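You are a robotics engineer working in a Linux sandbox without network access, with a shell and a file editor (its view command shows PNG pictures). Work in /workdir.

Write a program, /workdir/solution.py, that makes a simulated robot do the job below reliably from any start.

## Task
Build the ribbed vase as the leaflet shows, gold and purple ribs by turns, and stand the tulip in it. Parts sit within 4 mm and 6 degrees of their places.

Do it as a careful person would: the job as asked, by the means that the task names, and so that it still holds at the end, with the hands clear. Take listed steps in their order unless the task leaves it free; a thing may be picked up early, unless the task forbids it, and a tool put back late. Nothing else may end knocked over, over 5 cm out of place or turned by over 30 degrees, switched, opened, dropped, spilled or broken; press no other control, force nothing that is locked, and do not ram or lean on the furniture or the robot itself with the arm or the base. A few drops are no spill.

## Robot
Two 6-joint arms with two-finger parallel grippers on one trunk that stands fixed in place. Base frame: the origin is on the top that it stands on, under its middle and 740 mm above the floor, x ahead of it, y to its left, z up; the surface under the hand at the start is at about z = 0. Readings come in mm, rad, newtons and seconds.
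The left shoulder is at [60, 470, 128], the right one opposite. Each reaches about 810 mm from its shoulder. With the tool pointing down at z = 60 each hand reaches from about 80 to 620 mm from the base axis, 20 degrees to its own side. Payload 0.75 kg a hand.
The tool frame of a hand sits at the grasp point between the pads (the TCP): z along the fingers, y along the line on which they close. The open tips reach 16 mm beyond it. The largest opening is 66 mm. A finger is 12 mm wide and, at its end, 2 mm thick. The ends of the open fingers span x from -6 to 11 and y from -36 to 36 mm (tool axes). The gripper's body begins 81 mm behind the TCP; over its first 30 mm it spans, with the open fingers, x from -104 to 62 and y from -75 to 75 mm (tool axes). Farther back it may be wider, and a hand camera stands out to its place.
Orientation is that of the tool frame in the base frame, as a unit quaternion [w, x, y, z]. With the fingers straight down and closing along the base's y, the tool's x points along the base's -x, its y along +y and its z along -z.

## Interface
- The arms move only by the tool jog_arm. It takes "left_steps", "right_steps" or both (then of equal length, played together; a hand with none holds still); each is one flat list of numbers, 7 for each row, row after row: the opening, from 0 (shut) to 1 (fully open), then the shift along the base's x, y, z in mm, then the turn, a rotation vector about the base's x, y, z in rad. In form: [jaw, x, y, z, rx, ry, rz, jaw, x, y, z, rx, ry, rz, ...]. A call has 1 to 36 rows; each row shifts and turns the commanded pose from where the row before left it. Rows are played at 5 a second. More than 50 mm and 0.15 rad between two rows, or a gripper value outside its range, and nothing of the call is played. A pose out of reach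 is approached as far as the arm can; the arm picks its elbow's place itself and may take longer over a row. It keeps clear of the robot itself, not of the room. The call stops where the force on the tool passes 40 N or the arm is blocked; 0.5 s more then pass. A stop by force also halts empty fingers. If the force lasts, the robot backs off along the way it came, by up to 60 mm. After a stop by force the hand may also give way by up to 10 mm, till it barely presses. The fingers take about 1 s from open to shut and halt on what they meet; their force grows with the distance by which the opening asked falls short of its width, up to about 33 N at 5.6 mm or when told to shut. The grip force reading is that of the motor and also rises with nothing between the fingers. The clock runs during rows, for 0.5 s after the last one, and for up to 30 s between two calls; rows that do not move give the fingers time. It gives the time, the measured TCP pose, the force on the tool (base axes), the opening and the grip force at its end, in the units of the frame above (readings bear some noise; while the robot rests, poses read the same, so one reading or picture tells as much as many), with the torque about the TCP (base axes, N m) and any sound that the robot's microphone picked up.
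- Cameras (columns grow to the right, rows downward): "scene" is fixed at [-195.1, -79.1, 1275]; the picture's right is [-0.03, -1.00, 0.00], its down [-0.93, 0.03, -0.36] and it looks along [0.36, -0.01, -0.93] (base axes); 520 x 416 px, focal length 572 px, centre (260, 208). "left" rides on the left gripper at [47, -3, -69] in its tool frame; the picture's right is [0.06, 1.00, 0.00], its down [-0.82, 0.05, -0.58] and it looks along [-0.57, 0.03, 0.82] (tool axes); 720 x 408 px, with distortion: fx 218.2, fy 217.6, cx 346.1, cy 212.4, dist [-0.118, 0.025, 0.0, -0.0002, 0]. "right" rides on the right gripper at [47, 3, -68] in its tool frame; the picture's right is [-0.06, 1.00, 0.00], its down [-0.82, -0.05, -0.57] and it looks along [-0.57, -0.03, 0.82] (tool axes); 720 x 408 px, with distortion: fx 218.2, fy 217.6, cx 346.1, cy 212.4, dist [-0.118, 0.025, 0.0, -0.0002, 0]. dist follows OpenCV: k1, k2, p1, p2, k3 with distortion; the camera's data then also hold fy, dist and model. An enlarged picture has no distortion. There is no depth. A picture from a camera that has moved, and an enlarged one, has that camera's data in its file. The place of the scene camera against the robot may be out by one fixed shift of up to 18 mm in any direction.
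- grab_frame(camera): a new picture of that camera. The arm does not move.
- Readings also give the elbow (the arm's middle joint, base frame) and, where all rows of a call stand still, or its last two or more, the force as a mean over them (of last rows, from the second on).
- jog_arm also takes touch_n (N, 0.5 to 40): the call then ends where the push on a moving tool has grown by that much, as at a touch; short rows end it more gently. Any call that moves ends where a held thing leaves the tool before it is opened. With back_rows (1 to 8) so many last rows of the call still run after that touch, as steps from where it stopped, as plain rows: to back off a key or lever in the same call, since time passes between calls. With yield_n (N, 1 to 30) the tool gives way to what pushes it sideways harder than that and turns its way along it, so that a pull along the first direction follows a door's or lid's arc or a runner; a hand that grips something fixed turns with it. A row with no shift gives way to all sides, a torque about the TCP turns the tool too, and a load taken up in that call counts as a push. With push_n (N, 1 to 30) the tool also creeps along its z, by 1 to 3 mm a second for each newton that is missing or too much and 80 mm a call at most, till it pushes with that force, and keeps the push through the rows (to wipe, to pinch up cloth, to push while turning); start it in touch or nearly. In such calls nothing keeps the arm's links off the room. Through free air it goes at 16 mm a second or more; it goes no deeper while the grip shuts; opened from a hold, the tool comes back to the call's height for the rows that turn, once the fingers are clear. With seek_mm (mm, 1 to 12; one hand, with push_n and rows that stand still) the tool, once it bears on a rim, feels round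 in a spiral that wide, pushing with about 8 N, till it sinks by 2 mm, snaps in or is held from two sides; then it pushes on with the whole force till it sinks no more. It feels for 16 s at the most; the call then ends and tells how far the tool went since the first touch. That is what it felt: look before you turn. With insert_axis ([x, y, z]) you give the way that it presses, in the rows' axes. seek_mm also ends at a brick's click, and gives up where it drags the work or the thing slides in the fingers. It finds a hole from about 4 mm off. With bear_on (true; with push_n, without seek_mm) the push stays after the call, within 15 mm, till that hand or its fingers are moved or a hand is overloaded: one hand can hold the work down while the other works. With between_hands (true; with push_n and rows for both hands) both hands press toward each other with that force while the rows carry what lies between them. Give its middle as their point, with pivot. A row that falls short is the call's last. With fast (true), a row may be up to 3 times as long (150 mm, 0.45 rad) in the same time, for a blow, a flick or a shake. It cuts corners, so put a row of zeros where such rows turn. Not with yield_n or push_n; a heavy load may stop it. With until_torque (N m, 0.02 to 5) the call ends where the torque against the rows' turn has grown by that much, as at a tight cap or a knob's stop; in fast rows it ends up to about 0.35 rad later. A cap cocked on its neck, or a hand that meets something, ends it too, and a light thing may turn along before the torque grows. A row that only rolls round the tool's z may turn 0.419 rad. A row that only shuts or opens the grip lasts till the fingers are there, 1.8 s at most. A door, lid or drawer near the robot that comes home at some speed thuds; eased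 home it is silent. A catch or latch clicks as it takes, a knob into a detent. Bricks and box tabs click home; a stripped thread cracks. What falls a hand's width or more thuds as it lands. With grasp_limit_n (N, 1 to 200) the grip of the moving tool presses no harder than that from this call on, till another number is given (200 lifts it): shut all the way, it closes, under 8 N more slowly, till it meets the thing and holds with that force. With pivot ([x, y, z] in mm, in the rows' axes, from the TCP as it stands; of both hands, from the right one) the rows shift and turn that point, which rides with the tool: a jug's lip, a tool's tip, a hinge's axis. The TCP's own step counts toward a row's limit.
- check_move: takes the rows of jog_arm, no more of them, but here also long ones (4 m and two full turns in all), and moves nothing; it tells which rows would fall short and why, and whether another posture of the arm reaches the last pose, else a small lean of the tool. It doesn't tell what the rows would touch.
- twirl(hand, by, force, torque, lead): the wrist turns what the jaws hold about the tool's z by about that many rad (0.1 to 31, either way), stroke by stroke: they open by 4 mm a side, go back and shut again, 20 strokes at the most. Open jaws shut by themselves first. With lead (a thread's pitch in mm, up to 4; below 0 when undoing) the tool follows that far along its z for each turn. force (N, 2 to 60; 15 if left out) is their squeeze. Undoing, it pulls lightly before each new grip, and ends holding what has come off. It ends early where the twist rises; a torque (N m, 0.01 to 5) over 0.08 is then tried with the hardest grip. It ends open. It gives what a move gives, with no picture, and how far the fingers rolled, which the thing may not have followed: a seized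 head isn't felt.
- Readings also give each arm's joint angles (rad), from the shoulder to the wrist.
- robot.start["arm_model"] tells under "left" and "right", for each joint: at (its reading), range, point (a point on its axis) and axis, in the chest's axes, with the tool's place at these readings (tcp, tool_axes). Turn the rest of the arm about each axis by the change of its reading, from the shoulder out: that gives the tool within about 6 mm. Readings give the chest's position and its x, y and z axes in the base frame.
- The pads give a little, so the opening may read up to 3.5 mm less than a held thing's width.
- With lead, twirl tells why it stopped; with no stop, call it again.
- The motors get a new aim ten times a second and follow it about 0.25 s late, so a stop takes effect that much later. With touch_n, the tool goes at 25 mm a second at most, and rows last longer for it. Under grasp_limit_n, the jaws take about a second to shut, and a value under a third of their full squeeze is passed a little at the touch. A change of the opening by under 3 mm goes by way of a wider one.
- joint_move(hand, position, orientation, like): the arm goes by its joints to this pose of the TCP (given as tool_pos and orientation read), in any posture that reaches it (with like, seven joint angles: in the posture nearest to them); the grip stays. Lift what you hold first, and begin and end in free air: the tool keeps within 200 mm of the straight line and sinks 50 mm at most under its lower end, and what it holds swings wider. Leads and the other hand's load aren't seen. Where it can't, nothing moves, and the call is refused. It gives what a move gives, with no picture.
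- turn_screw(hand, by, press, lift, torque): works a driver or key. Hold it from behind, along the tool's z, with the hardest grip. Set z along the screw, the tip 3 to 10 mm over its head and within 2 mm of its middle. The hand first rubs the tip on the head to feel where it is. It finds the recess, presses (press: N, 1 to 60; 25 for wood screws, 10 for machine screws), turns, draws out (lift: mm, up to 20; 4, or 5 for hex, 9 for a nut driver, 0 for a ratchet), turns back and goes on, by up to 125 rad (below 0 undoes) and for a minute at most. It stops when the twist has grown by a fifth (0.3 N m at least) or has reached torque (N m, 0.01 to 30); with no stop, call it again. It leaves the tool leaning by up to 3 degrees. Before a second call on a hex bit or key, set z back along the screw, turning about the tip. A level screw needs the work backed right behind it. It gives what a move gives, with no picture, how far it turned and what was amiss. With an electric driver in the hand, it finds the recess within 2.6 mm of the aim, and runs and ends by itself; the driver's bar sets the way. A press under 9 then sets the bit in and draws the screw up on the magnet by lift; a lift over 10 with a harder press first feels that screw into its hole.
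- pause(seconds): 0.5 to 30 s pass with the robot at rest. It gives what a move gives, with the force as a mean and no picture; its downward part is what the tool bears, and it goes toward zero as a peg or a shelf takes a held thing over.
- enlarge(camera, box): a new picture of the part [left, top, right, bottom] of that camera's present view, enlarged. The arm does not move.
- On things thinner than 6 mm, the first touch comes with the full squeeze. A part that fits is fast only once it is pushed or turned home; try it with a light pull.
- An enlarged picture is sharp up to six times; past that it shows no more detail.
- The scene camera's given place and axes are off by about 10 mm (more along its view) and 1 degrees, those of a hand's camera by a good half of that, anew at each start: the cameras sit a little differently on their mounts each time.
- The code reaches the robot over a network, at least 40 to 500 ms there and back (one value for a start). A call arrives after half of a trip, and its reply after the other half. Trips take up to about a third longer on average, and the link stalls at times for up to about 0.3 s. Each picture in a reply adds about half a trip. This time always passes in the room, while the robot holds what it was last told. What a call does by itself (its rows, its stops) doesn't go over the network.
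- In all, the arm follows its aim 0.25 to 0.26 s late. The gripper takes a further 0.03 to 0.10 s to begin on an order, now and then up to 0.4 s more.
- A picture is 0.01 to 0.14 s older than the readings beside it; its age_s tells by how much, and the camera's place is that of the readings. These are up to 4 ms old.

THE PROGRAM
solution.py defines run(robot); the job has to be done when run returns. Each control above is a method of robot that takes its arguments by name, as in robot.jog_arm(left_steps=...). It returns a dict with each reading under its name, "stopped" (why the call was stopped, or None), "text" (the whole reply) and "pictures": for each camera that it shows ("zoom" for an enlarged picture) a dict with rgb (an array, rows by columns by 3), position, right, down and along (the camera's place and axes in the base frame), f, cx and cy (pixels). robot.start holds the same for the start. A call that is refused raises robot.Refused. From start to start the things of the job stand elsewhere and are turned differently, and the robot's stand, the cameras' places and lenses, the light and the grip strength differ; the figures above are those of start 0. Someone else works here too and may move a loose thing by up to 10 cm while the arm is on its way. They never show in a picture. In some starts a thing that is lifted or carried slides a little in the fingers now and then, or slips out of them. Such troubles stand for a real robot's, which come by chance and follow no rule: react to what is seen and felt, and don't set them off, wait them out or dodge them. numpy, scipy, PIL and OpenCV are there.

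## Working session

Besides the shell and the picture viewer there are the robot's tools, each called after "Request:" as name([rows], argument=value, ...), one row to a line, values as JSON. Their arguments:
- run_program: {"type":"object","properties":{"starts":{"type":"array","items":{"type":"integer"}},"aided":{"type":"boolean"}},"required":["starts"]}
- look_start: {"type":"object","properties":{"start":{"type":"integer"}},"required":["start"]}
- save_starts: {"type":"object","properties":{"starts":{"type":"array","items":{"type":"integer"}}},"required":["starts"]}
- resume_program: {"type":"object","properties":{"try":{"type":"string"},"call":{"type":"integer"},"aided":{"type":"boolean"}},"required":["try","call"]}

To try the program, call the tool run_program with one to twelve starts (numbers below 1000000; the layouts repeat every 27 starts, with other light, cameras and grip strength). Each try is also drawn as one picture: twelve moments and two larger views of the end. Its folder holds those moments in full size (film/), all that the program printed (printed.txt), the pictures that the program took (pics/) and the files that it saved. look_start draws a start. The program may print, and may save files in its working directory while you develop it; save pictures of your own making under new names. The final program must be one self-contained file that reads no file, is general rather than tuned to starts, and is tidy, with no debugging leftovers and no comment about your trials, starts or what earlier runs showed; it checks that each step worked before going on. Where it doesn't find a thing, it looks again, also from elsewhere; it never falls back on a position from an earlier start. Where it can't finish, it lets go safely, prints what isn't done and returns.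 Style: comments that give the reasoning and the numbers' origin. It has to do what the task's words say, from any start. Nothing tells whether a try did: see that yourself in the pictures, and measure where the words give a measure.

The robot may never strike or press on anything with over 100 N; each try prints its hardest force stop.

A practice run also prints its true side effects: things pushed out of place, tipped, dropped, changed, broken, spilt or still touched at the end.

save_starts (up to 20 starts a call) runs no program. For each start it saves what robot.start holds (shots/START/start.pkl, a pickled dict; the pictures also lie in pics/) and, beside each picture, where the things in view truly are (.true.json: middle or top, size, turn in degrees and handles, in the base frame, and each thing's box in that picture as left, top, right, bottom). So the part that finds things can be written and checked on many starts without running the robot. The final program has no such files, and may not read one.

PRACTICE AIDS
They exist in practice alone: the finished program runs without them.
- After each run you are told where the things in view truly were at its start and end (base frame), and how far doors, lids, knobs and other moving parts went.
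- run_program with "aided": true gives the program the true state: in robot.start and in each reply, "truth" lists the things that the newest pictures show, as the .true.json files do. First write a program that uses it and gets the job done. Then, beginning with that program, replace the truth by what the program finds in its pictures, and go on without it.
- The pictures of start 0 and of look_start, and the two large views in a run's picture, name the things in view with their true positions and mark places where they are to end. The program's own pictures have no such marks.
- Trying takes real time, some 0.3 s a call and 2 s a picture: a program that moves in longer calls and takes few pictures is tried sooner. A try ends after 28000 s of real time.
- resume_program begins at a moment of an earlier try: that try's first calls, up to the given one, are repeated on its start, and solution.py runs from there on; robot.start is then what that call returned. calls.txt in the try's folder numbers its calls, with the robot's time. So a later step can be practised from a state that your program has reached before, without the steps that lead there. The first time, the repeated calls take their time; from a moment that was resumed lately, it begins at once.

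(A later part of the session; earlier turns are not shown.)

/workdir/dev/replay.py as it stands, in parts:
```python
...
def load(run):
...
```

```bash
cd /workdir; cat src/b_arm.py
```

```text
# -------------------------------------------------------------------- arms

# Two straight edges of an open finger's outline, as the hand camera sees it (tool axes,
# mirrored in y for the other finger): the finger's back, then the far edge of its pad.
FINGER_EDGES = np.array([[[8.2, 37.0, 14.5], [1.6, 63.0, -12.0]],
                         [[-5.1, 34.3, 5.5], [-18.1, 37.9, -30.0]]])
MAX_GAP = 66.0


def finger_edge_points(views, mount):
    """Lines of sight to points on the fingers' edges, each with its edge's two ends."""
    # The fingers are dark in every picture, while what lies behind them is bright in some.
    image = np.log(cv2.GaussianBlur(np.max([v.rgb.max(2) for v in views], 0).astype(np.float32), (0, 0), 0.8) + 10)
    view = views[0]
    ends = np.repeat(np.concatenate([FINGER_EDGES, FINGER_EDGES * [1, -1, 1]]), 12, 0)
    points = ends[:, 0] + np.tile(np.linspace(0, 1, 12), 4)[:, None] * (ends[:, 1] - ends[:, 0])
    outward = unit(np.diff(view.pixels(ends, mount), axis=1)[:, 0])[:, ::-1] * [1, -1]
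    outward *= np.repeat([1, -1, -1, 1], 12)[:, None]
    span = np.arange(-12.0, 12.1, 1.0)
    shifts = np.array(list(itertools.product(span, span, span[::2])))
    uv = view.pixels(points - shifts[:, None], mount)
    contrast = np.minimum(sample(image, uv + 2.5 * outward) - sample(image, uv - 2.5 * outward), 1.0)
    k = np.argmax(contrast.mean(1))
    steps = np.arange(-3.5, 3.6, 0.25)
    rise = np.maximum(np.diff(np.exp(sample(image, uv[k][:, None] + steps[:, None] * outward[:, None])), axis=1), 0) ** 2
    found = uv[k] + (rise @ (steps[1:] - 0.125) / (rise.sum(1) + 1e-9))[:, None] * outward
    good = contrast[k] > 0.35
    return (view.sights(found[good]), ends[good]) if good.mean() > 0.7 else None


class Arm:
    """One arm: its kinematics, the errors of its readings, and its motion.

    "Read" poses are those of the robot's readings, in the base frame. All others are true
    poses in the board's frame."""

    # The error model and how far each part may be out: the base's place and turn on the
    # board, five joints' zero points, their bending under the hand's weight, the camera's seat.
    SPREAD = vec([300, 300, 1.5, 0.1], [0.015, 0.015, 0.05, 0.05, 0.05], [0.002, 0.003, 0.008, 0.008, 0.008],
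                 [5, 5, 5], [0.008] * 3)

    # The motors' stiffness in N m per rad, from how the readings of force and pose go together.
    SERVO = vec(43, 125, 135, 10.4, 37, 30)

    def __init__(self, link, side):
        self.link, self.side = link, side
        self.sign = 1 if side == "right" else -1
        model = link.state["arm_model"][side]
        points, at = np.array(model["point"]) + link.state["chest position"], model["at"]
        self.shoulder = points[1]
        upper = points[3] - points[1]
        self.lengths = norm(upper), norm(points[5] - points[3]), norm(np.subtract(model["tcp"], model["point"][5]))
        # Joints are counted here by the links' own directions; the upper arm is cranked.
        self.crank = math.atan2(norm(upper[:2]), upper[2]) - at[1]
        self.limits = np.sort([self._joints(r) for r in np.array(model["range"]).T], 0)
        self.limits[0, 2] = 0.3
        self.jaw = 1.0
        self.friction = np.array([[-0.25, -2.0, -1.45, -0.08, -0.28, -0.01], [0.25, 1.25, 1.1, 0.08, 0.28, 0.01]])
        self.last_fix = None
        self.errors = np.zeros(len(self.SPREAD))
        self.fixes, self.finger_points = [], None
        self.mounts = [self.read_pose().inv() @ View(link.state["pictures"][side]).read]
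        self.read_mount = self.mounts[0]

    # ---- readings

    def reading(self, name):
        return self.link.state[self.side + "_" + name]

    def read_pose(self):
        w, x, y, z = self.reading("orientation")
        return Pose(self.reading("tool_pos"), Rotation.from_quat([x, y, z, w]).as_matrix())

    def _joints(self, r):
        return vec(self.sign * r[0], r[1] + self.crank, r[3] - self.crank, self.sign * r[4], r[5], self.sign * r[6])

    def joints(self, read=None):
        """The joint angles; the pose is read more finely than they are."""
        coarse = self._joints(self.reading("joint angles"))
        fine = self.inverse(read or self.read_pose(), coarse)
        return coarse if fine is None or abs(fine - coarse).max() > 0.02 else fine

    def pose(self, q=None):
        """The tool's true pose; near the last fix on the grid, that fix mends what the model missed."""
        q = self.joints() if q is None else q
        pose = self.true_pose(q)
        if self.last_fix is not None:
            there, mend = self.last_fix
            pose = pose @ Pose().nudged(mend * math.exp(-(self.travel(q, there) / 200) ** 2))
        return pose

    def gap(self):
        return self.reading("finger_gap")

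    # ---- kinematics

    def chain(self, q):
        """The tool's read pose, and a point on each joint's axis with that axis."""
        base = turn(EZ * q[0])
        fore = base @ turn(EY * (q[1] + q[2]))
        rolled = fore @ turn(EZ * q[3])
        R = rolled @ turn(EY * q[4]) @ turn(EZ * q[5])
        elbow = self.shoulder + base @ vec(math.sin(q[1]), 0, math.cos(q[1])) * self.lengths[0]
        wrist = elbow + fore[:, 2] * self.lengths[1]
        return (Pose(wrist + R[:, 2] * self.lengths[2], R),
                np.array([self.shoulder, self.shoulder, elbow, wrist, wrist, wrist]),
                np.array([EZ, base[:, 1], base[:, 1], fore[:, 2], rolled[:, 1], R[:, 2]]))

    def inverse(self, read, near=np.zeros(6)):
        """Elbow-up joint angles for a read pose, with the wrist as it is in `near`; or None."""
        l1, l2, l3 = self.lengths
        w = read.p - l3 * read.R[:, 2] - self.shoulder
        cos_bend = (w @ w - l1 * l1 - l2 * l2) / (2 * l1 * l2)
        if abs(cos_bend) >= 1:
            return None
        swing, bend = math.atan2(w[1], w[0]), math.acos(cos_bend)
        lean = math.atan2(norm(w[:2]), w[2]) - math.atan2(l2 * math.sin(bend), l1 + l2 * cos_bend)
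        M = (turn(EZ * swing) @ turn(EY * (lean + bend))).T @ read.R
        roll, pitch = math.atan2(M[1, 2], M[0, 2]), math.acos(np.clip(M[2, 2], -1, 1))
        twist = math.atan2(M[2, 1], -M[2, 0])
        if abs(wrap(roll - near[3])) > math.pi / 2:
            roll, pitch, twist = wrap(roll + math.pi), -pitch, wrap(twist + math.pi)
        return vec(swing, lean, bend, roll, pitch, twist)

    def _weight(self, q):
        """The pull of the hand's weight on each joint, as a lever in units of 100 mm."""
        tool, points, axes = self.chain(q)
        lever = tool((-15, 0, -110)) - points
        return (axes[:, 1] * lever[:, 0] - axes[:, 0] * lever[:, 1]) / 100

    def _joint_errors(self, q, errors):
        return vec(0, errors[4:9] + errors[9:14] * self._weight(q)[1:])

    def base(self, errors=None):
        errors = self.errors if errors is None else errors
        return Pose(errors[:3], turn(EZ * errors[3]))

    def mount(self, errors=None):
        return self.read_mount.nudged((self.errors if errors is None else errors)[14:])

    def true_pose(self, q, errors=None):
        errors = self.errors if errors is None else errors
        return self.base(errors) @ self.chain(q + self._joint_errors(q, errors))[0]

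    def solve(self, pose, near=np.zeros(6), margin=0.08):
        """The joint readings at which the tool truly has this pose; None if out of reach."""
        q = self.inverse(self.base().inv() @ pose, near)
        if q is None:
            return None
        q = q - self._joint_errors(q, self.errors)
        return q if np.all((q > self.limits[0] + margin) & (q < self.limits[1] - margin)) else None

    # ---- calibration

    def learn(self, q, camera, covariance):
        """Refit the error model with one more true pose of the camera."""
        # The model itself holds to about 0.2 mm and 0.03 degrees.
        root = np.linalg.cholesky(np.linalg.inv(covariance + np.diag([0.2 ** 2] * 3 + [0.0005 ** 2] * 3))).T
        if not self.fixes:
            self.errors[:2] += (camera.p - (self.true_pose(q) @ self.mount()).p)[:2]
        self.fixes.append((q, self._weight(q), camera, root))
        self.refit()

    def refit(self):
        for _ in range(3):
            e = self.errors
            H, g = np.diag(self.SPREAD ** -2), -e * self.SPREAD ** -2
            base, mount = self.base(), self.mount()
            for q, weight, camera, root in self.fixes:
                tool, points, axes = self.chain(q + vec(0, e[4:9] + e[9:14] * weight[1:]))
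                tool, points, axes = base @ tool, base(points), axes @ base.R.T
                seen = tool @ mount
                by_joint = np.hstack([np.cross(axes, seen.p - points), axes])[1:].T
                J = root @ np.column_stack([np.eye(6)[:, :3], vec(np.cross(EZ, seen.p - base.p), EZ), by_joint,
                                            by_joint * weight[1:], np.kron(np.eye(2), tool.R)])
                miss = root @ seen.to(camera)
                trust = 1 / math.sqrt(1 + miss @ miss / 12)
                H, g = H + trust * J.T @ J, g + trust * J.T @ miss
            if self.finger_points is not None:
                miss = self._finger_miss(e)
                J = np.stack([(self._finger_miss(e + 1e-4 * d) - miss) / 1e-4 for d in np.eye(len(e))[14:]], 1)
                Jw = J.T / (1 + (miss / 0.4) ** 2)
                H[14:, 14:] += Jw @ J
                g[14:] -= Jw @ miss
            self.errors = e + np.linalg.solve(H, g)

    def _finger_miss(self, errors):
        """How far the finger edges' points lie off the model; a whole edge is good to about 1 px."""
        sights, ends = self.finger_points
        mount = self.mount(errors)
        normal = unit(np.cross(ends[:, 0] - mount.p, ends[:, 1] - mount.p))
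        return (sights @ mount.R.T * normal).sum(1) * 70

    def look(self, box=None, cells=0):
        """Take a picture. Its pose comes from the mat's grid if that shows, else from the model."""
        if box is None:
            view = View(self.link.call("grab_frame", camera=self.side)["pictures"][self.side])
        else:
            view = View(self.link.call("enlarge", camera=self.side, box=box)["pictures"]["zoom"])
        return self.place_view(view, cells)

    def place_view(self, view, cells=0):
        if not self.finger_points and len(self.mounts) < 8:
            self.mounts.append(self.read_pose().inv() @ view.read)
            self.read_mount = self.mounts[0].nudged(np.mean([self.mounts[0].to(m) for m in self.mounts], 0))
        q = self.joints(view.read @ self.read_mount.inv())
        guess = self.true_pose(q) @ self.mount()
        fix = locate_camera(view, guess, cells)
        view.fixed = fix is not None and (cells > 0 or norm(fix[0].p - guess.p) < 7)
        if view.fixed:
            self.learn(q, *fix)
            # Where the grid says little, as along the line of sight, the model fills in.
            guess, loose = self.true_pose(q) @ self.mount(), np.diag([0.5 ** 2] * 3 + [0.002 ** 2] * 3)
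            seen = guess.nudged(loose @ np.linalg.solve(loose + fix[1], guess.to(fix[0])))
            self.last_fix = q, Pose().to(self.true_pose(q).inv() @ seen @ self.mount().inv())
        view.tool = self.pose(q)
        view.pose = view.tool @ self.mount()
        return view

    # ---- motion

    def efforts(self):
        """The motors' torques beyond gravity: the force reading is reckoned at the wrist."""
        _, points, axes = self.chain(self.joints())
        lever = (points[3] - points) / 1000
        return -(axes * (self.reading("torque") + np.cross(lever, self.reading("wrist_force")))).sum(1)

    def rows_along(self, path):
        """One row for each set of joint angles; each joint is led by what its friction takes."""
        q, lead = self.joints(), self.efforts() / self.SERVO
        last, rows = self.chain(q + lead)[0], []
        back, forth = self.friction / self.SERVO
        lead = np.clip(lead, back, forth)
        for ahead in path:
            lead = np.where(ahead - q > 3e-4, forth, np.where(ahead - q < -3e-4, back, lead))
            aim = self.chain(ahead + lead)[0]
            rows.append(vec(self.jaw, last.to(aim)))
            q, last = ahead, aim
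        return rows

    def play(self, rows, **options):
        """Play rows; gives why they were cut short, or None."""
        for i in range(0, len(rows), 36):
            reply = self.link.call("jog_arm", **{self.side + "_steps": np.ravel(rows[i:i + 36]).tolist()}, **options)
            stopped = reply["stopped"] or ("out of reach" if "out of reach" in reply["text"] else None)
            if stopped:
                return stopped
        return None

    def set_jaw(self, gap, **options):
        self.jaw = float(np.clip(gap / MAX_GAP, 0, 1))
        return self.play([vec(self.jaw, np.zeros(6))] * 2, **options)

    def sweep(self, corners, speed=32.0):
        """Joint angles, row by row, through these corners; slow at the end, still at each corner."""
        q, path = self.joints(), []
        for corner in corners:
            count = math.ceil(max(self.travel(q, corner) / speed, abs(corner - q)[1:].sum() / 0.2, 1))
            probe = [self.chain(q + t * (corner - q))[0] for t in np.linspace(0, 1, count + 1)]
            count = math.ceil(count * max(1, *(norm(a.to(b)[3:]) / 0.115 for a, b in zip(probe, probe[1:]))))
            steps = np.cumsum(vec(0.5, np.ones(count), 0.4))
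            path += [q + t * (corner - q) for t in steps / steps[-1]] + [corner]
            q = corner
        return path[:-1]

    @staticmethod
    def travel(q0, q1):
        """About how far the hand moves between two postures, from each joint's lever in mm."""
        return np.linalg.norm((q1 - q0) * vec(520, 480, 400, 260, 260, 110), axis=-1)

    def line(self, goal, speed):
        """Joint angles, row by row, that take the tool straight to a pose near by."""
        q, here = self.joints(), self.pose()
        step = here.to(goal)
        count = max(1, math.ceil(max(norm(step[:3]), 200 * norm(step[3:])) / speed))
        path = []
        for t in np.arange(1, count + 1) / count:
            q = self.toward(q, here.nudged(t * step))
            path.append(q)
        return path

    def toward(self, q, goal, point=None):
        """Joint angles near q for a tool pose.

        With a point (tool axes) that matters most, the base joint rests if the wrist can do
        its share: the base's friction is the one that the readings tell least well."""
        start, free = q, np.ones(6, bool)
        for _ in range(4):
            tool, points, axes = self.chain(q + self._joint_errors(q, self.errors))
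            base, here = self.base(), self.pose(q)
            spot = np.zeros(3) if point is None else point
            J = np.hstack([np.cross(axes, tool(spot) - points) @ base.R.T, 30 * axes @ base.R.T]).T
            miss = vec(goal(spot) - here(spot), 30 * here.to(goal)[3:])
            q = q + np.linalg.solve((J * free).T @ (J * free) + 10 * np.eye(6), (J * free).T @ miss)
            if point is not None and free[0] and abs(q - start)[0] < 0.006:
                free[0], q[0] = False, start[0]
        return q

    def glide(self, goal, speed=12.0, **options):
        return self.play(self.rows_along(self.line(goal, speed)), **options)

    def settle(self, goal, point=np.zeros(3), within=0.5, tries=5):
        """Bring a point of the tool to its place in that pose; gives what is still missing."""
        for _ in range(tries):
            miss = goal(point) - self.pose()(point)
            if norm(miss * [1, 1, 0.4]) < within:
                break
            q = self.joints()
            count = math.ceil(norm(miss) / 5)
            self.play(self.rows_along(np.linspace(q, self.toward(q, goal, point), count + 1)[1:]))
        return goal(point) - self.pose()(point)


class Link:
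    """The robot, with its newest readings."""

    def __init__(self, robot):
        self.robot = robot
        self.state = dict(robot.start)

    def call(self, name, **arguments):
        reply = getattr(self.robot, name)(**arguments)
        self.state.update(reply)
        return reply
```

```bash
cd /workdir; for f in dev/build.sh dev/tail.py dev/env.py dev/replay.py dev/p0.py dev/p1.py dev/p5.py dev/layouts.py dev/mont.py; do echo "== $f"; cat $f; done; cat /tmp/c.py
```

```text
== dev/build.sh
#!/bin/bash
# usage: dev/build.sh [extra files...]   (always appends the logging tail)
cd /workdir; cat src/[a-e]_*.py "$@" dev/tail.py > solution.py; python3 -m py_compile solution.py && wc -l solution.py
== dev/tail.py


# ======================= development only
import pickle as _pickle
np.set_printoptions(precision=1, suppress=True, linewidth=200)
class _Rec:
    def __init__(s, robot):
        s._r = robot; s.start = robot.start; s.Refused = robot.Refused; s.log = []; s.add('start', {}, robot.start)
    def add(s, n, k, r):
        s.log.append((n, k, {**r, 'pictures': {c: {a: b for a, b in p.items() if a != 'rgb'} for c, p in r['pictures'].items()}}))
    def __getattr__(s, name):
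        def f(**k):
            r = getattr(s._r, name)(**k); s.add(name, k, r); return r
        return f
_run = run
def run(robot):
    if type(robot).__name__ == 'Replay': return _run(robot)
    rec = _Rec(robot)
    try: _run(rec)
    finally: _pickle.dump(rec.log, open('log.pkl', 'wb'))
== dev/env.py
import sys,glob; sys.path.insert(0,'/workdir/dev')
exec(''.join(open(f).read() for f in sorted(glob.glob('/workdir/src/[a-e]_*.py'))))
from replay import *; from mont import mont
import time,pickle
np.set_printoptions(precision=1,suppress=True,linewidth=220)
class Rb: pass
def calib(run, upto=None):
    """replays the looks of a log through the calibration; gives arms and {call index: view}"""
    L=load(run); rb=Rb(); rb.start=L[0][2]; link=Link(rb)
    A={h:Arm(link,h) for h in ('left','right')}; V={}; O={h:[] for h in A}
    for h,a in A.items(): a.errors[:2]=[-250,60]; O[h].append(a.place_view(View(rb.start['pictures'][h]),8))
    for i,(n,k,r) in enumerate(L):
        if i==0: continue
        if upto and i>upto: break
        link.state.update(r)
        if n in('grab_frame','enlarge') and k['camera']!='scene':
            h=k['camera']; a=A[h]; v=a.place_view(View(r['pictures'][h if n=='grab_frame' else 'zoom']),1 if len(O[h])<7 else 0)
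            v.side=h; v.q={s:b.joints() for s,b in A.items()}; v.gap={s:b.gap() for s,b in A.items()}; v.zoom=n=='enlarge'; v.truth=r.get('truth'); V[i]=v
            if len(O[h])<7:
                O[h].append(v)
                if len(O[h])==7: a.finger_points=finger_edge_points(O[h],a.read_mount); a.refit()
    return L,A,V
def plane(v,frame,x0,x1,y0,y1,s):
    X,Y=np.meshgrid(np.arange(x0,x1,1/s),np.arange(y0,y1,1/s))
    uv=v.pixels(frame(np.stack([X,Y,0*X],-1))).astype(np.float32)
    return cv2.remap(np.ascontiguousarray(v.rgb[...,::-1]),uv[...,0],uv[...,1],cv2.INTER_CUBIC)
== dev/replay.py
import pickle, cv2, glob, numpy as np
def load(run):
    path=sorted(glob.glob(f'/workdir/runs/{run}*/log.pkl'))[-1]
    L=pickle.load(open(path,'rb'))
    files={}
    for f in sorted(glob.glob(path[:-7]+'pics/*.png'),key=lambda f:int(f.split('/')[-1].split('_')[0])): files.setdefault(f.split('_')[-1][:-4],[]).append(f)
    for n,k,r in L:
        for c,p in r['pictures'].items():
            if 'rgb' not in p: p['file']=files[c].pop(0); p['rgb']=cv2.imread(p['file'])[...,::-1].copy()
    return L
class End(BaseException): pass
class Replay:
    replay=True
    class Refused(Exception): pass
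    def __init__(s,run): s.L=load(run); s.start=s.L[0][2]; s.i=0
    def __getattr__(s,name):
        def f(**k):
            s.i+=1
            if s.i>=len(s.L) or s.L[s.i][0]!=name: raise End(f'{s.i} {name}')
            return s.L[s.i][2]
        return f
== dev/p0.py


def hand_pose(p, yaw=0.0, tilt=0.0, roll=0.0):
    """Fingers down, the camera on the side that faces away from `yaw`; tilt swings the tips toward yaw."""
    return Pose(p, about(EZ, yaw) @ about(EY, -tilt) @ about(EX, roll) @ DOWN)

def go(arm, *poses):
    return arm.play(arm.rows_along(arm.sweep([arm.solve(p) for p in poses])))
== dev/p1.py


def hand_pose(p, yaw=0.0, tilt=0.0, roll=0.0):
    """Fingers down, the camera on the side that faces away from `yaw`; tilt swings the tips toward yaw."""
    return Pose(p, about(EZ, yaw) @ about(EY, -tilt) @ about(EX, roll) @ DOWN)


def move_both(link, plans, speed=40.0):
    rows = {arm.side: arm.rows_to([arm.chain(q)[0] for q in arm.route(goals)], speed) for arm, goals in plans}
    count = max(map(len, rows.values()))
    for arm, _ in plans:
        rows[arm.side] += [vec(arm.jaw, np.zeros(6))] * (count - len(rows[arm.side]))
    for i in range(0, count, 36):
        reply = link.call("jog_arm", **{s + "_steps": np.ravel(r[i:i + 36]).tolist() for s, r in rows.items()})
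        if reply["stopped"] or "out of reach" in reply["text"]:
            print('both stopped', reply['text'][:200])
            for arm, _ in plans:
                arm.command = arm.read_pose()
            return True


def survey(link, arms):
    views = {a: [] for a in arms}
    for a in arms:
        a.errors[:2] = [-250, 60]
        views[a].append(a.place_view(View(link.state["pictures"][a.side]), 8))
    for a, b in (arms, arms[::-1]):
        if not a.fixes:
            a.errors[:4] = b.errors[:4]
    for x, y, z, yaw, tilt, roll in ((20, 140, 230, 0, 0, 0), (30, 200, 240, 60, -10, 0), (60, 140, 230, -40, 15, 0),
                                    (40, 150, 215, 95, 0, 0), (20, 200, 215, 10, -20, 15), (40, 180, 215, 30, 20, -15)):
        goals = [(a, [hand_pose((x, -a.sign * y, z), a.sign * yaw, tilt, a.sign * roll)]) for a in arms]
        move_both(link, goals)
        for a, g in goals:
            pred = a.pose()
            v = a.look(cells=1)
            views[a].append(v)
            print(a.side[0], int(v.fixed), 'pred', v.tool.p - pred.p, 'goal', v.tool.p - g[0].p, end=' | ')
        print()
    for a in arms:
        a.finger_points = finger_edge_points(views[a], a.read_mount)
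        a.refit()
    return views


def run(robot):
    link = Link(robot)
    L, R = arms = [Arm(link, "left"), Arm(link, "right")]
    survey(link, arms)
    # zoom on the foot from above
    L.move(hand_pose((60, 280, 260), -45))
    for p, yaw in (((47, 0, 200), 0), ((47, 0, 130), 0), ((0, 35, 200), 90)):
        g = hand_pose(p, yaw, -10)
        if p[:2] == (0, -47): g = hand_pose((0, 47, 110), 90, -10)
        R.move(g); R.settle(g, 2, 3)
        v = R.look()
        uv = v.pixels(np.array([0, 0, 30.])); w = 220 * 75 / norm(v.pose.p - [0, 0, 30])
        z = R.look([int(max(0, uv[0] - w)), int(max(0, uv[1] - w)), int(uv[0] + w), int(uv[1] + w)])
        print(v.fixed, z.fixed, v.pose.to(z.pose) * [1, 1, 1, 1e3, 1e3, 1e3], z.size, z.f)
    # the right hand sees the left one
    R.move(hand_pose((20, -150, 280), 90, 40))
    for yaw in (0, -45, -90, -135):
        L.move(hand_pose((40, 130, 215), yaw)); L.look()
        R.look(); R.look([226, 180, 466, 380])
    L.set_jaw(0)
    for yaw in (-90, 0):
        L.move(hand_pose((40, 130, 215), yaw)); L.look()
        R.look(); R.look([226, 180, 466, 380])
    L.move(hand_pose((60, 280, 260), -45))
    # pick the first purple rib
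    R.move(hand_pose((-43, -135, 215)))
    R.set_jaw(26)
    R.look()
    g = hand_pose((-43, -135, 175)); R.move(g); print(R.settle(g)); v = R.look(); print(v.fixed, v.tool.to(g))
    print(R.settle(g))
    g = hand_pose((-43, -135, 92)); print(R.move(g, speed=15), R.settle(g)); v = R.look(); print(v.fixed, v.tool.to(g))
    R.set_jaw(0); print('gap', R.gap()); v = R.look(); print(v.fixed, v.tool.to(g))
    print(R.move(hand_pose((-43, -135, 130)), speed=8)); v = R.look(); print(v.fixed, v.tool.p, R.gap())
    R.move(hand_pose((-43, -135, 260)), hand_pose((-48, 0, 260)), hand_pose((-48, 0, 140)))
    v = R.look(); print(v.fixed, v.tool.p, R.gap())
    for p, yaw, tilt in (((0, 230, 220), -90, 35), ((40, 230, 200), -70, 35)):
        L.move(hand_pose(p, yaw, tilt)); v = L.look()
        for c, half in (([-40, 0, 120], 110), ([-35, 0, 65], 40)):
            uv = v.pixels(np.array(c)); w = 220 * half / norm(v.pose.p - c)
            L.look([int(max(0, uv[0] - w)), int(max(0, uv[1] - w)), int(uv[0] + w), int(uv[1] + w)])
== dev/p5.py
def run(robot):
    link = Link(robot); rng = np.random.default_rng(0)
    L, R = arms = [Arm(link, "left"), Arm(link, "right")]
    for a in arms: a.errors[:2] = [-250, 60]
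    go(L, hand_pose((60, 280, 260), -45))
    tip = vec(0, 0, 80); E = []
    for k in range(8):
        g = hand_pose((rng.uniform(-30, 30), rng.uniform(-150, 0), 250), rng.uniform(-120, 120), rng.uniform(-15, 15))
        if R.solve(g) is None: continue
        go(R, g); out = [R.pose()(tip) - g(tip)]
        g = g.shifted(8, -8, -18)
        R.glide(g, 6); out.append(R.pose()(tip) - g(tip))
        for i in range(3): R.settle(g, tip, 0.1, 1); out.append(R.pose()(tip) - g(tip))
        g = g.shifted(0, 0, -6); R.glide(g, 2); out.append(R.pose()(tip) - g(tip))
        g = g.shifted(0, 0, 20); R.glide(g, 4); out.append(R.pose()(tip) - g(tip))
        print(*out); E.append(out)
    print('rms', *np.sqrt(np.mean(np.square(E), 0)))
    r = link.call('jog_arm', right_steps=[1, 0, 0, 0, 0, 0, 0] * 3)
    for i in range(5):
        r = link.call('jog_arm', right_steps=[1, 0, 0, 0, 0, 0, 0] * 2); print(r['right_wrist_force'], r.get('right_mean force'), r['right_torque'])
== dev/layouts.py
import json,glob
def layout(s):
    T={}
    for f in glob.glob(f'/workdir/shots/{s}/pics/*.true.json'):
        for t in json.load(open(f))['things']:
            if 'rib' not in t['name']: T[t['name']]=t
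    return T
if __name__=='__main__':
  for s in range(27):
    T=layout(s)
    if s+27<40:
        for k,v in layout(s+27).items(): T.setdefault(k,v)
    foot=[T['teal vase tube']['centre'][0]-100,T['teal vase tube']['centre'][1]-150]
    def rel(n):
        t=T.get(n)
        if not t: return [None]*2
        return [round(t['centre'][0]-foot[0]),round(t['centre'][1]-foot[1]),round(t['centre'][2])],t['yaw'],t['tilt']
    print(s,foot[:2],'collar',rel('gold vase collar'),'tulip',rel('red glitter tulip'),'leaf',rel('vase leaflet')[:2])
== dev/mont.py
import cv2,numpy as np,sys
def mont(ims,cols,out='/tmp/a.png',scale=1.0):
    h=max(i.shape[0] for i in ims); w=max(i.shape[1] for i in ims)
    rows=(len(ims)+cols-1)//cols
    M=np.zeros((rows*h,cols*w,3),np.uint8)
    for k,i in enumerate(ims):
        if i.ndim==2: i=np.dstack([i]*3)
        M[k//cols*h:k//cols*h+i.shape[0],k%cols*w:k%cols*w+i.shape[1]]=i
    if scale!=1: M=cv2.resize(M,None,fx=scale,fy=scale,interpolation=cv2.INTER_AREA if scale<1 else cv2.INTER_CUBIC)
    cv2.imwrite(out,M)
if __name__=='__main__':
    mont([cv2.imread(f) for f in sys.argv[3:]],int(sys.argv[1]),scale=float(sys.argv[2]))
exec(open('/workdir/dev/env.py').read())
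def data(run,h):
    L=load(run); rb=Rb(); rb.start=L[0][2]; link=Link(rb); a=Arm(link,h)
    cmd=a.command; D=[]
    for i,(n,k,r) in enumerate(L[1:],1):
        link.state.update(r)
        if n=='jog_arm' and h+'_steps' in k:
            rows=np.reshape(k[h+'_steps'],(-1,7))
            for row in rows: cmd=cmd.nudged(row[1:])
            q=a.joints(); qc=a.inverse(cmd,q)
            if qc is None: break
            T,P,X=a.chain(q); F=np.array(r[h+'_wrist_force']); M=np.array(r[h+'_torque'])
            tau=-(X*(M+np.cross((P[3]-P)/1e3,F))).sum(1)
            D.append((i,qc,q,tau))
    return [np.array(x) for x in zip(*D)]
np.set_printoptions(precision=2)
for run,h in (('011','right'),('009','right'),('009','left'),('006_start6','right'),('006_start6','left'),('006_start11','right'),('006_start11','left'),('005','right')):
    try: i,qc,q,tau=data(run,h)
    except Exception as e: print(run,e); continue
    lag=qc-q; dq=np.diff(q,axis=0); small=abs(dq).max(1)<0.04
    dl=np.diff(lag,axis=0)[small]; dt=np.diff(tau,axis=0)[small]
    print(run,h,small.sum(),'kp',(dl*dt).sum(0)/((dl*dl).sum(0)+1e-12))
    print('   up',np.array([np.median(tau[1:,j][dq[:,j]>.02]) for j in range(6)]),'sd',np.array([np.std(tau[1:,j][dq[:,j]>.02]) for j in range(6)]))
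    print('   dn',np.array([np.median(tau[1:,j][dq[:,j]<-.02]) for j in range(6)]),'sd',np.array([np.std(tau[1:,j][dq[:,j]<-.02]) for j in range(6)]))
    if 0:
        for k in range(16,45): print(i[k],np.round(dq[k-1]*1e3).astype(int),np.round(lag[k]*1e3).astype(int),tau[k])
```

```bash
cd /workdir; python3 dev/layouts.py; ls runs/013_start2; cat runs/013_start2/printed.txt | head -60; ls shots/0; python3 -c "
import json;print(json.dumps(json.load(open('shots/0/pics/000_scene.true.json')))[:3500])" 2>/dev/null || ls shots/0/pics
```

```text
0 [265.0, -100.0] collar ([-1, -307, 15], -161.0, 0) tulip ([103, -34, 18], -50.0, 86) leaf ([295, 0, 133], -90.0)
1 [315.0, -50.0] collar ([116, -259, 15], 87.0, 0) tulip ([63, -164, 19], -179.0, 86) leaf ([279, 83, 133], -91.0)
2 [215.0, -50.0] collar ([-119, -254, 14], -170.0, 15) tulip ([143, -121, 19], -9.0, 86) leaf ([295, 0, 133], -90.0)
3 [215.0, 0.0] collar ([120, 75, 15], 8.0, 0) tulip ([123, -101, 19], 179.0, 86) leaf [None, None]
4 [265.0, -100.0] collar ([-32, -341, 11], -82.0, 9) tulip ([113, -40, 18], -39.0, 86) leaf ([299, 11, 133], -91.0)
5 [215.0, -100.0] collar ([93, -306, 15], 153.0, 0) tulip ([154, -34, 15], 16.0, 89) leaf ([295, 0, 133], -90.0)
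6 [265.0, -100.0] collar ([111, -302, 15], 38.0, 0) tulip ([103, -75, 16], 118.0, 88) leaf ([295, 0, 133], -90.0)
7 [265.0, -100.0] collar ([142, -281, 15], 152.0, 0) tulip ([63, -121, 19], 147.0, 86) leaf ([286, -10, 133], -88.0)
8 [215.0, -50.0] collar ([77, -307, 15], -92.0, 0) tulip ([146, -68, 15], -157.0, 89) leaf ([291, -4, 133], -89.0)
9 [215.0, -100.0] collar ([126, -247, 15], 126.0, 0) tulip ([160, -108, 15], 165.0, 89) leaf ([295, 0, 133], -90.0)
10 [265.0, -100.0] collar ([52, -300, 15], 23.0, 0) tulip ([123, -29, 19], 26.0, 86) leaf ([295, 0, 133], -90.0)
11 [215.0, -50.0] collar ([134, -223, 15], -172.0, 0) tulip ([152, -73, 15], -158.0, 89) leaf ([295, 0, 133], -90.0)
12 [265.0, -100.0] collar ([150, -311, 13], -129.0, 14) tulip ([106, -40, 19], -32.0, 86) leaf ([295, 0, 133], -90.0)
13 [215.0, -50.0] collar ([156, -281, 15], -15.0, 0) tulip ([147, -161, 16], -15.0, 84) leaf ([295, 0, 133], -90.0)
14 [265.0, -100.0] collar ([83, -309, 15], -89.0, 0) tulip ([54, -110, 28], 121.0, 92) leaf ([288, -35, 133], -89.0)
15 [215.0, -50.0] collar ([5, -339, 11], -57.0, 10) tulip ([151, -148, 15], 23.0, 89) leaf ([295, 0, 133], -90.0)
16 [215.0, -100.0] collar ([11, -372, 7], -140.0, 0) tulip ([118, -58, 18], -43.0, 85) leaf ([302, 16, 133], -90.0)
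17 [265.0, -100.0] collar ([-56, -329, 13], 95.0, 12) tulip ([142, -30, 19], 7.0, 86) leaf ([290, 19, 133], -89.0)
18 [315.0, -50.0] collar ([-56, -306, 15], 153.0, 0) tulip ([63, -121, 19], -36.0, 86) leaf ([281, -116, 133], -91.0)
19 [265.0, -100.0] collar ([-125, -147, 13], -118.0, 12) tulip ([108, -39, 18], -53.0, 85) leaf ([295, 0, 133], -90.0)
20 [265.0, -100.0] collar ([86, -292, 15], 70.0, 0) tulip ([135, -102, 19], -174.0, 86) leaf ([295, 0, 133], -90.0)
21 [215.0, -100.0] collar ([38, -126, 15], 176.0, 0) tulip ([155, -73, 19], -176.0, 86) leaf ([295, 0, 133], -90.0)
22 [265.0, -100.0] collar ([-20, -299, 15], -6.0, 0) tulip ([157, -46, 19], -179.0, 86) leaf ([294, 10, 133], -92.0)
23 [215.0, -50.0] collar ([75, -253, 15], -61.0, 0) tulip ([124, -109, 19], 0.0, 86) leaf ([290, 8, 133], -88.0)
24 [215.0, -50.0] collar ([62, -331, 12], -98.0, 12) tulip ([127, -50, 15], 38.0, 89) leaf ([295, 0, 133], -90.0)
25 [215.0, -50.0] collar ([57, -206, 15], 16.0, 0) tulip ([182, -104, 11], 179.0, 86) leaf ([299, 1, 133], -91.0)
26 [265.0, -100.0] collar ([170, -302, 12], 49.0, 12) tulip ([113, -85, 18], -49.0, 85) leaf ([295, 0, 133], -90.0)
calls.txt
film
film.png
log.pkl
pics
printed.txt
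solution.py
[ 1.2 -1.6  2.2] [ 1.9 -0.1  0.5] [-0.1  0.7  0.4] [ 1.3 -2.8  1.2] [-1.5  0.5  2.5] [ 1.2 -1.2 -1.8] [ 0.1 -0.9 -1.3]
[ 0.2 -3.2 -0.7] [ 1.6  1.6 -3.4] [-2.3 -0.5 -4.4] [ 1.5 -1.3  2. ] [-0.1  1.5  0.1] [-0.9  0.7  0. ] [-2.1  1.4  0.3]
[-0.6  0.5 -0.2] [ 3.6 -1.8  0.2] [-5.8  2.  -0.4] [4.4 0.8 0.8] [-3.5 -0.7  1.2] [ 2.7 -0.9 -0.3] [-2.2  0.2  0.7]
[-1.7  0.3 -0.6] [-1.2 -1.6 -5.6] [0.2 2.3 0.9] [ 1.7 -4.7  1.1] [-1.8  3.2 -1.7] [ 1.3 -0.9  1.1] [-0.8 -0.1  0.5]
[ 0.8  0.2 -0.1] [2.  0.8 1.2] [-0.9 -0.8 -0.1] [2.6 1.9 0.8] [-3.7 -2.9 -4.3] [ 0.8  1.  -0.4] [ 0.6 -1.3  1.8]
[0.8 3.4 0.7] [ 3.5 -1.6 -4.1] [-2.   0.9  2.8] [ 2.8 -3.1 -3.8] [-1.5 -0.3 -1.6] [ 2.   0.2 -1.8] [ 0.3 -0.3  1.2]
[ 1.3 -3.4 -2. ] [ 2.2  0.1 -4.6] [ 0.3 -0.8 -1.1] [-0.6  1.9 -2.6] [ 0.5 -1.7 -0.4] [-0.7  1.5 -3.5] [ 1.2 -2.2  1.5]
rms [1.  2.3 1.2] [2.4 1.3 3.4] [2.5 1.3 2.1] [2.4 2.6 2. ] [2.2 1.9 2.1] [1.5 1.  1.7] [1.3 1.1 1.2]
[-7.8, -10.7, -7.2] [-7.8, -11.4, -7.42] [0.18, -0.22, -0.03]
[-7.0, -9.0, -6.3] [-6.99, -10.3, -6.41] [0.15, -0.22, -0.06]
[-6.0, -9.8, -5.9] [-6.47, -9.43, -5.96] [0.15, -0.21, -0.02]
[-5.0, -8.6, -5.9] [-5.5, -8.53, -5.42] [0.17, -0.16, 0.01]
[-6.1, -7.4, -4.7] [-5.18, -7.79, -4.78] [0.16, -0.18, -0.05]
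pics
start.pkl
{"time_s": 0.0, "things": [{"name": "gold vase rib", "centre": [230.0, 35.0, 84.0], "size": [55.0, 7.0, 146.0], "yaw": -180.0, "tilt": 0, "foot_top_z": [11.0, 157.0], "box": [191, 189, 200, 227]}, {"name": "purple vase rib", "centre": [230.0, -235.0, 84.0], "size": [55.0, 7.0, 146.0], "yaw": -180.0, "tilt": 0, "foot_top_z": [11.0, 157.0], "box": [315, 185, 323, 223]}, {"name": "gold vase rib", "centre": [240.0, 90.0, 84.0], "size": [55.0, 7.0, 146.0], "yaw": 0.0, "tilt": 0, "foot_top_z": [11.0, 157.0], "box": [164, 196, 176, 228]}, {"name": "purple vase rib", "centre": [240.0, -290.0, 84.0], "size": [55.0, 7.0, 146.0], "yaw": 0.0, "tilt": 0, "foot_top_z": [11.0, 157.0], "box": [339, 191, 350, 223]}, {"name": "gold vase rib", "centre": [230.0, 145.0, 84.0], "size": [55.0, 7.0, 146.0], "yaw": -180.0, "tilt": 0, "foot_top_z": [11.0, 157.0], "box": [139, 190, 152, 228]}, {"name": "purple vase rib", "centre": [230.0, -345.0, 84.0], "size": [55.0, 7.0, 146.0], "yaw": -180.0, "tilt": 0, "foot_top_z": [11.0, 157.0], "box": [362, 183, 375, 222]}, {"name": "teal vase tube", "centre": [365.0, 50.0, 87.0], "size": [24.0, 24.0, 158.0], "yaw": -90.0, "tilt": 0, "foot_top_z": [8.0, 166.0], "box": [180, 135, 198, 169]}, {"name": "gold vase collar", "centre": [264.0, -407.0, 15.0], "size": [59.0, 59.0, 13.0], "yaw": -161.0, "tilt": 0, "foot_top_z": [8.0, 21.0], "box": [375, 190, 400, 215]}, {"name": "red glitter tulip", "centre": [368.0, -134.0, 18.0], "size": [34.0, 34.0, 222.0], "yaw": -50.0, "tilt": 86, "foot_top_z": [-7.0, 44.0], "box": [239, 134, 305, 198]}, {"name": "marble vase foot", "centre": [265.0, -100.0, 19.0], "size": [128.0, 128.0, 22.0], "yaw": -90.0, "tilt": 0, "foot_top_z": [8.0, 30.0], "box": [230, 178, 285, 233]}, {"name": "teal project board", "centre":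 [290.0, -100.0, 22.0], "size": [640.0, 280.0, 43.0], "yaw": -90.0, "tilt": 0, "foot_top_z": [0.0, 43.0], "box": [118, 140, 399, 259]}, {"name": "vase leaflet", "centre": [560.0, -100.0, 133.0], "size": [420.0, 193.0, 265.0], "yaw": -90.0, "tilt": 0, "foot_top_z": [0.0, 265.0], "box": [153, 9, 350, 134]}]}
```

View /workdir/start0/pics/000_scene.png

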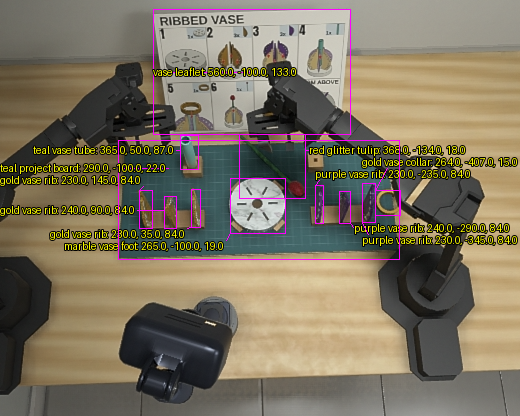

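```bash
cd /workdir; ls runs/011_start2/pics runs/010_start2/pics | tr '\n' ' '; cat runs/013_start2/calls.txt | head -20; cat dev/p3.py dev/p4.py
```

```text
runs/010_start2/pics: 000_left.json 000_left.png 000_right.json 000_right.png 000_scene.json 000_scene.png 002_left.json 002_left.png 003_right.json 003_right.png 006_left.json 006_left.png 007_right.json 007_right.png 009_left.json 009_left.png 010_right.json 010_right.png 014_left.json 014_left.png 015_right.json 015_right.png 018_left.json 018_left.png 019_right.json 019_right.png 021_left.json 021_left.png 022_right.json 022_right.png 027_right.json 027_right.png 031_right.json 031_right.png 040_right.json 040_right.png 043_right.json 043_right.png 045_right.json 045_right.png 047_right.json 047_right.png 048_zoom.json 048_zoom.png 051_right.json 051_right.png 054_left.json 054_left.png 055_zoom.json 055_zoom.png 056_zoom.json 056_zoom.png 058_right.json 058_right.png 060_left.json 060_left.png 062_zoom.json 062_zoom.png 063_zoom.json 063_zoom.png 067_right.json 067_right.png 069_right.json 069_right.png  runs/011_start2/pics: 000_left.json 000_left.png 000_right.json 000_right.png 000_scene.json 000_scene.png 002_left.json 002_left.png 003_right.json 003_right.png 006_left.json 006_left.png 007_right.json 007_right.png 009_left.json 009_left.png 011_right.json 011_right.png 014_left.json 014_left.png 015_right.json 015_right.png 018_left.json 018_left.png 019_right.json 019_right.png 021_left.json 021_left.png 022_right.json 022_right.png 027_right.json 027_right.png 031_right.json 031_right.png 042_right.json 042_right.png 043_zoom.json 043_zoom.png 045_right.json 045_right.png 046_zoom.json 046_zoom.png 050_right.json 050_right.png 064_right.json 064_right.png 079_right.json 079_right.png 091_zoom.json 091_zoom.png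 094_right.json 094_right.png 109_right.json 109_right.png 123_right.json 123_right.png 137_right.json 137_right.png 138_zoom.json 138_zoom.png 141_right.json 141_right.png 142_zoom.json 142_zoom.png 145_right.json 145_right.png 146_zoom.json 146_zoom.png 148_right.json 148_right.png 149_zoom.json 149_zoom.png 152_right.json 152_right.png 153_zoom.json 153_zoom.png 155_left.json 155_left.png 156_zoom.json 156_zoom.png 1 2.5 s jog_arm
2 7.2 s jog_arm
3 8.7 s jog_arm
4 9.6 s jog_arm
5 10.4 s jog_arm
6 11.3 s jog_arm
7 13.0 s jog_arm
8 15.0 s jog_arm
9 20.5 s jog_arm
10 22.0 s jog_arm
11 22.9 s jog_arm
12 23.9 s jog_arm
13 24.9 s jog_arm
14 26.4 s jog_arm
15 28.3 s jog_arm
16 30.8 s jog_arm
17 32.3 s jog_arm
18 33.1 s jog_arm
19 34.2 s jog_arm
20 35.2 s jog_arm
def zoom_at(arm, v, c, half):
    uv = v.pixels(np.array(c, float)); w = 220 * half / norm(v.pose.p - c)
    uv = np.clip(uv, w, v.size - w)
    return arm.look([int(uv[0] - w), int(uv[1] - w), int(uv[0] + w), int(uv[1] + w)])

def run(robot):
    link = Link(robot)
    L, R = arms = [Arm(link, "left"), Arm(link, "right")]
    survey(link, arms)
    T = {t['name']: np.array(t['centre']) for t in robot.start['truth']}
    F = T['teal vase tube'] - [100, 150, 87]
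    L.move(hand_pose((60, 280, 260), -45))
    R.move(hand_pose((-38, -135, 215)))
    R.set_jaw(26)
    R.look()
    g = hand_pose((-38, -135, 175)); R.move(g); R.settle(g, 1.5); v = R.look()
    g = hand_pose((-38, -135, 92)); R.move(g, speed=15), R.settle(g)
    R.set_jaw(0); v = R.look(); print('gap', R.gap(), v.fixed, v.tool.to(g))
    seat = v.pose.inv() @ Pose((-30, -135, 26), about(EZ, 180))
    zoom_at(R, v, v.tool((15, 0, 10)), 25)
    R.move(hand_pose((-38, -135, 135)), speed=8); v = R.look()
    zoom_at(R, v, v.tool((15, 0, 10)), 25)
    slot = Pose(36.2 * heading(210) + [0, 0, 30], about(EZ, 210))
    grip = lambda: R.mount() @ seat
    R.move(slot.shifted(0, 0, 40) @ grip().inv())
    for off in ((0, 0), (0, 1.5), (0, -3), (3, 0), (-1.5, 0), (0, 0)):
        goal = slot @ Pose(vec(off, 0))
        R.move(goal.shifted(0, 0, 36) @ grip().inv(), speed=10)
        v = R.look()
        res = (R.pose() @ R.mount()).to(v.pose)
        now = lambda: (R.pose() @ R.mount()).nudged(res) @ seat
        print('off', off, v.fixed, res[:3], R.gap())
        for h in (27, 22, 19, 17, 12, 9, 4, -1, -3):
            want = goal.shifted(0, 0, h)
            cur = now()
            if h < 17: want = Pose(vec(cur.p[:2], cur.p[2] - 4), cur.R)
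            step = (cur @ grip().inv()).to(want @ grip().inv())
            s = R.nudge(step, speed=3)
            e = slot.inv() @ now()
            print('   ', h, e(np.array([0, 0, -15.])), np.degrees(rotvec(e.R)), R.reading('wrist_force'), s)
            if h < 17 and cur.p[2] - now().p[2] < 1 and R.reading('wrist_force')[2] > 28: break
        if off == (0, -3): zoom_at(R, v, v.tool((15, 0, 10)), 25)
        last = off
        if off != (0, 0) or len(R.fixes) < 15:
            R.nudge(vec(0, 0, 42, 0, 0, 0), speed=6); print('   up', (slot.inv() @ now()).p, [t['centre'] - F for t in link.state['truth'] if 'purple' in t['name']][:1])
    R.set_jaw(26); R.nudge(vec(0, 0, 130, 0, 0, 0), speed=15); v = R.look(); zoom_at(R, v, slot.p + [0, 0, 50], 70)
    R.set_jaw(66)
    for name, half in (('red glitter tulip', 120), ('gold vase collar', 45)):
        c = T[name] - F
        for yaw in (0, 90):
            R.move(hand_pose(vec((c + 30 * heading(yaw))[:2], 215), yaw)); v = R.look(); zoom_at(R, v, c, half)
    L.move(hand_pose((110, 280, 215), -90, 35)); v = L.look(); zoom_at(L, v, [100, 150, 100], 70)
def run(robot):
    import os, pickle
    print(os.getcwd(), os.path.exists('/workdir/dev/env.py'))
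    link = Link(robot); R = Arm(link, 'right')
    st = pickle.loads(bytes.fromhex(STATE))
    R.errors, R.read_mount, seat, R.jaw = st['errors'], Pose(*st['mount']), Pose(*st['seat']), 0.0
    R.command = Pose(*st['cmd']); R.learn = lambda *a: None; R.finger_points = 1
    slot = Pose(36.2 * heading(210) + [0, 0, 30], about(EZ, 210)); F = np.array([215, -50, 0])
    grip = lambda: R.mount() @ seat
    for off in ((0, 2.5), (-3, 0), (3, -3), (0, -4), (-3, 3), (5, 0)):
        goal = slot @ Pose(vec(off, 0))
        R.move(goal.shifted(0, 0, 50) @ grip().inv(), speed=10)
        now = lambda: R.pose() @ R.mount() @ seat
        for h in (34, 25, 21, 19):
            R.nudge((now() @ grip().inv()).to(goal.shifted(0, 0, h) @ grip().inv()), speed=5)
        def show(tag):
            e = slot.inv() @ now(); t = min([t for t in link.state['truth'] if 'purple' in t['name']], key=lambda t: norm(t['centre'] - F - now().p))
            print(tag, e(np.array([0, 0, -15.])), np.degrees(rotvec(e.R)), R.reading('wrist_force'), link.state['time_s'], t['centre'] - F, t['tilt'], now().inv()(t['centre'] - F) - [5, 0, 58])
        show(str(off))
        r = link.call('jog_arm', right_steps=[0, 0, 0, 0, 0, 0, 0] * 5, push_n=12, seek_mm=5, insert_axis=[0, 0, -1])
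        show('   seek'); print('    ', r['stopped'], r['text'].split('time_s')[0][:300])
        R.command = R.read_pose()
        R.nudge(vec(0, 0, 40, 0, 0, 0), speed=6); show('   up')
```

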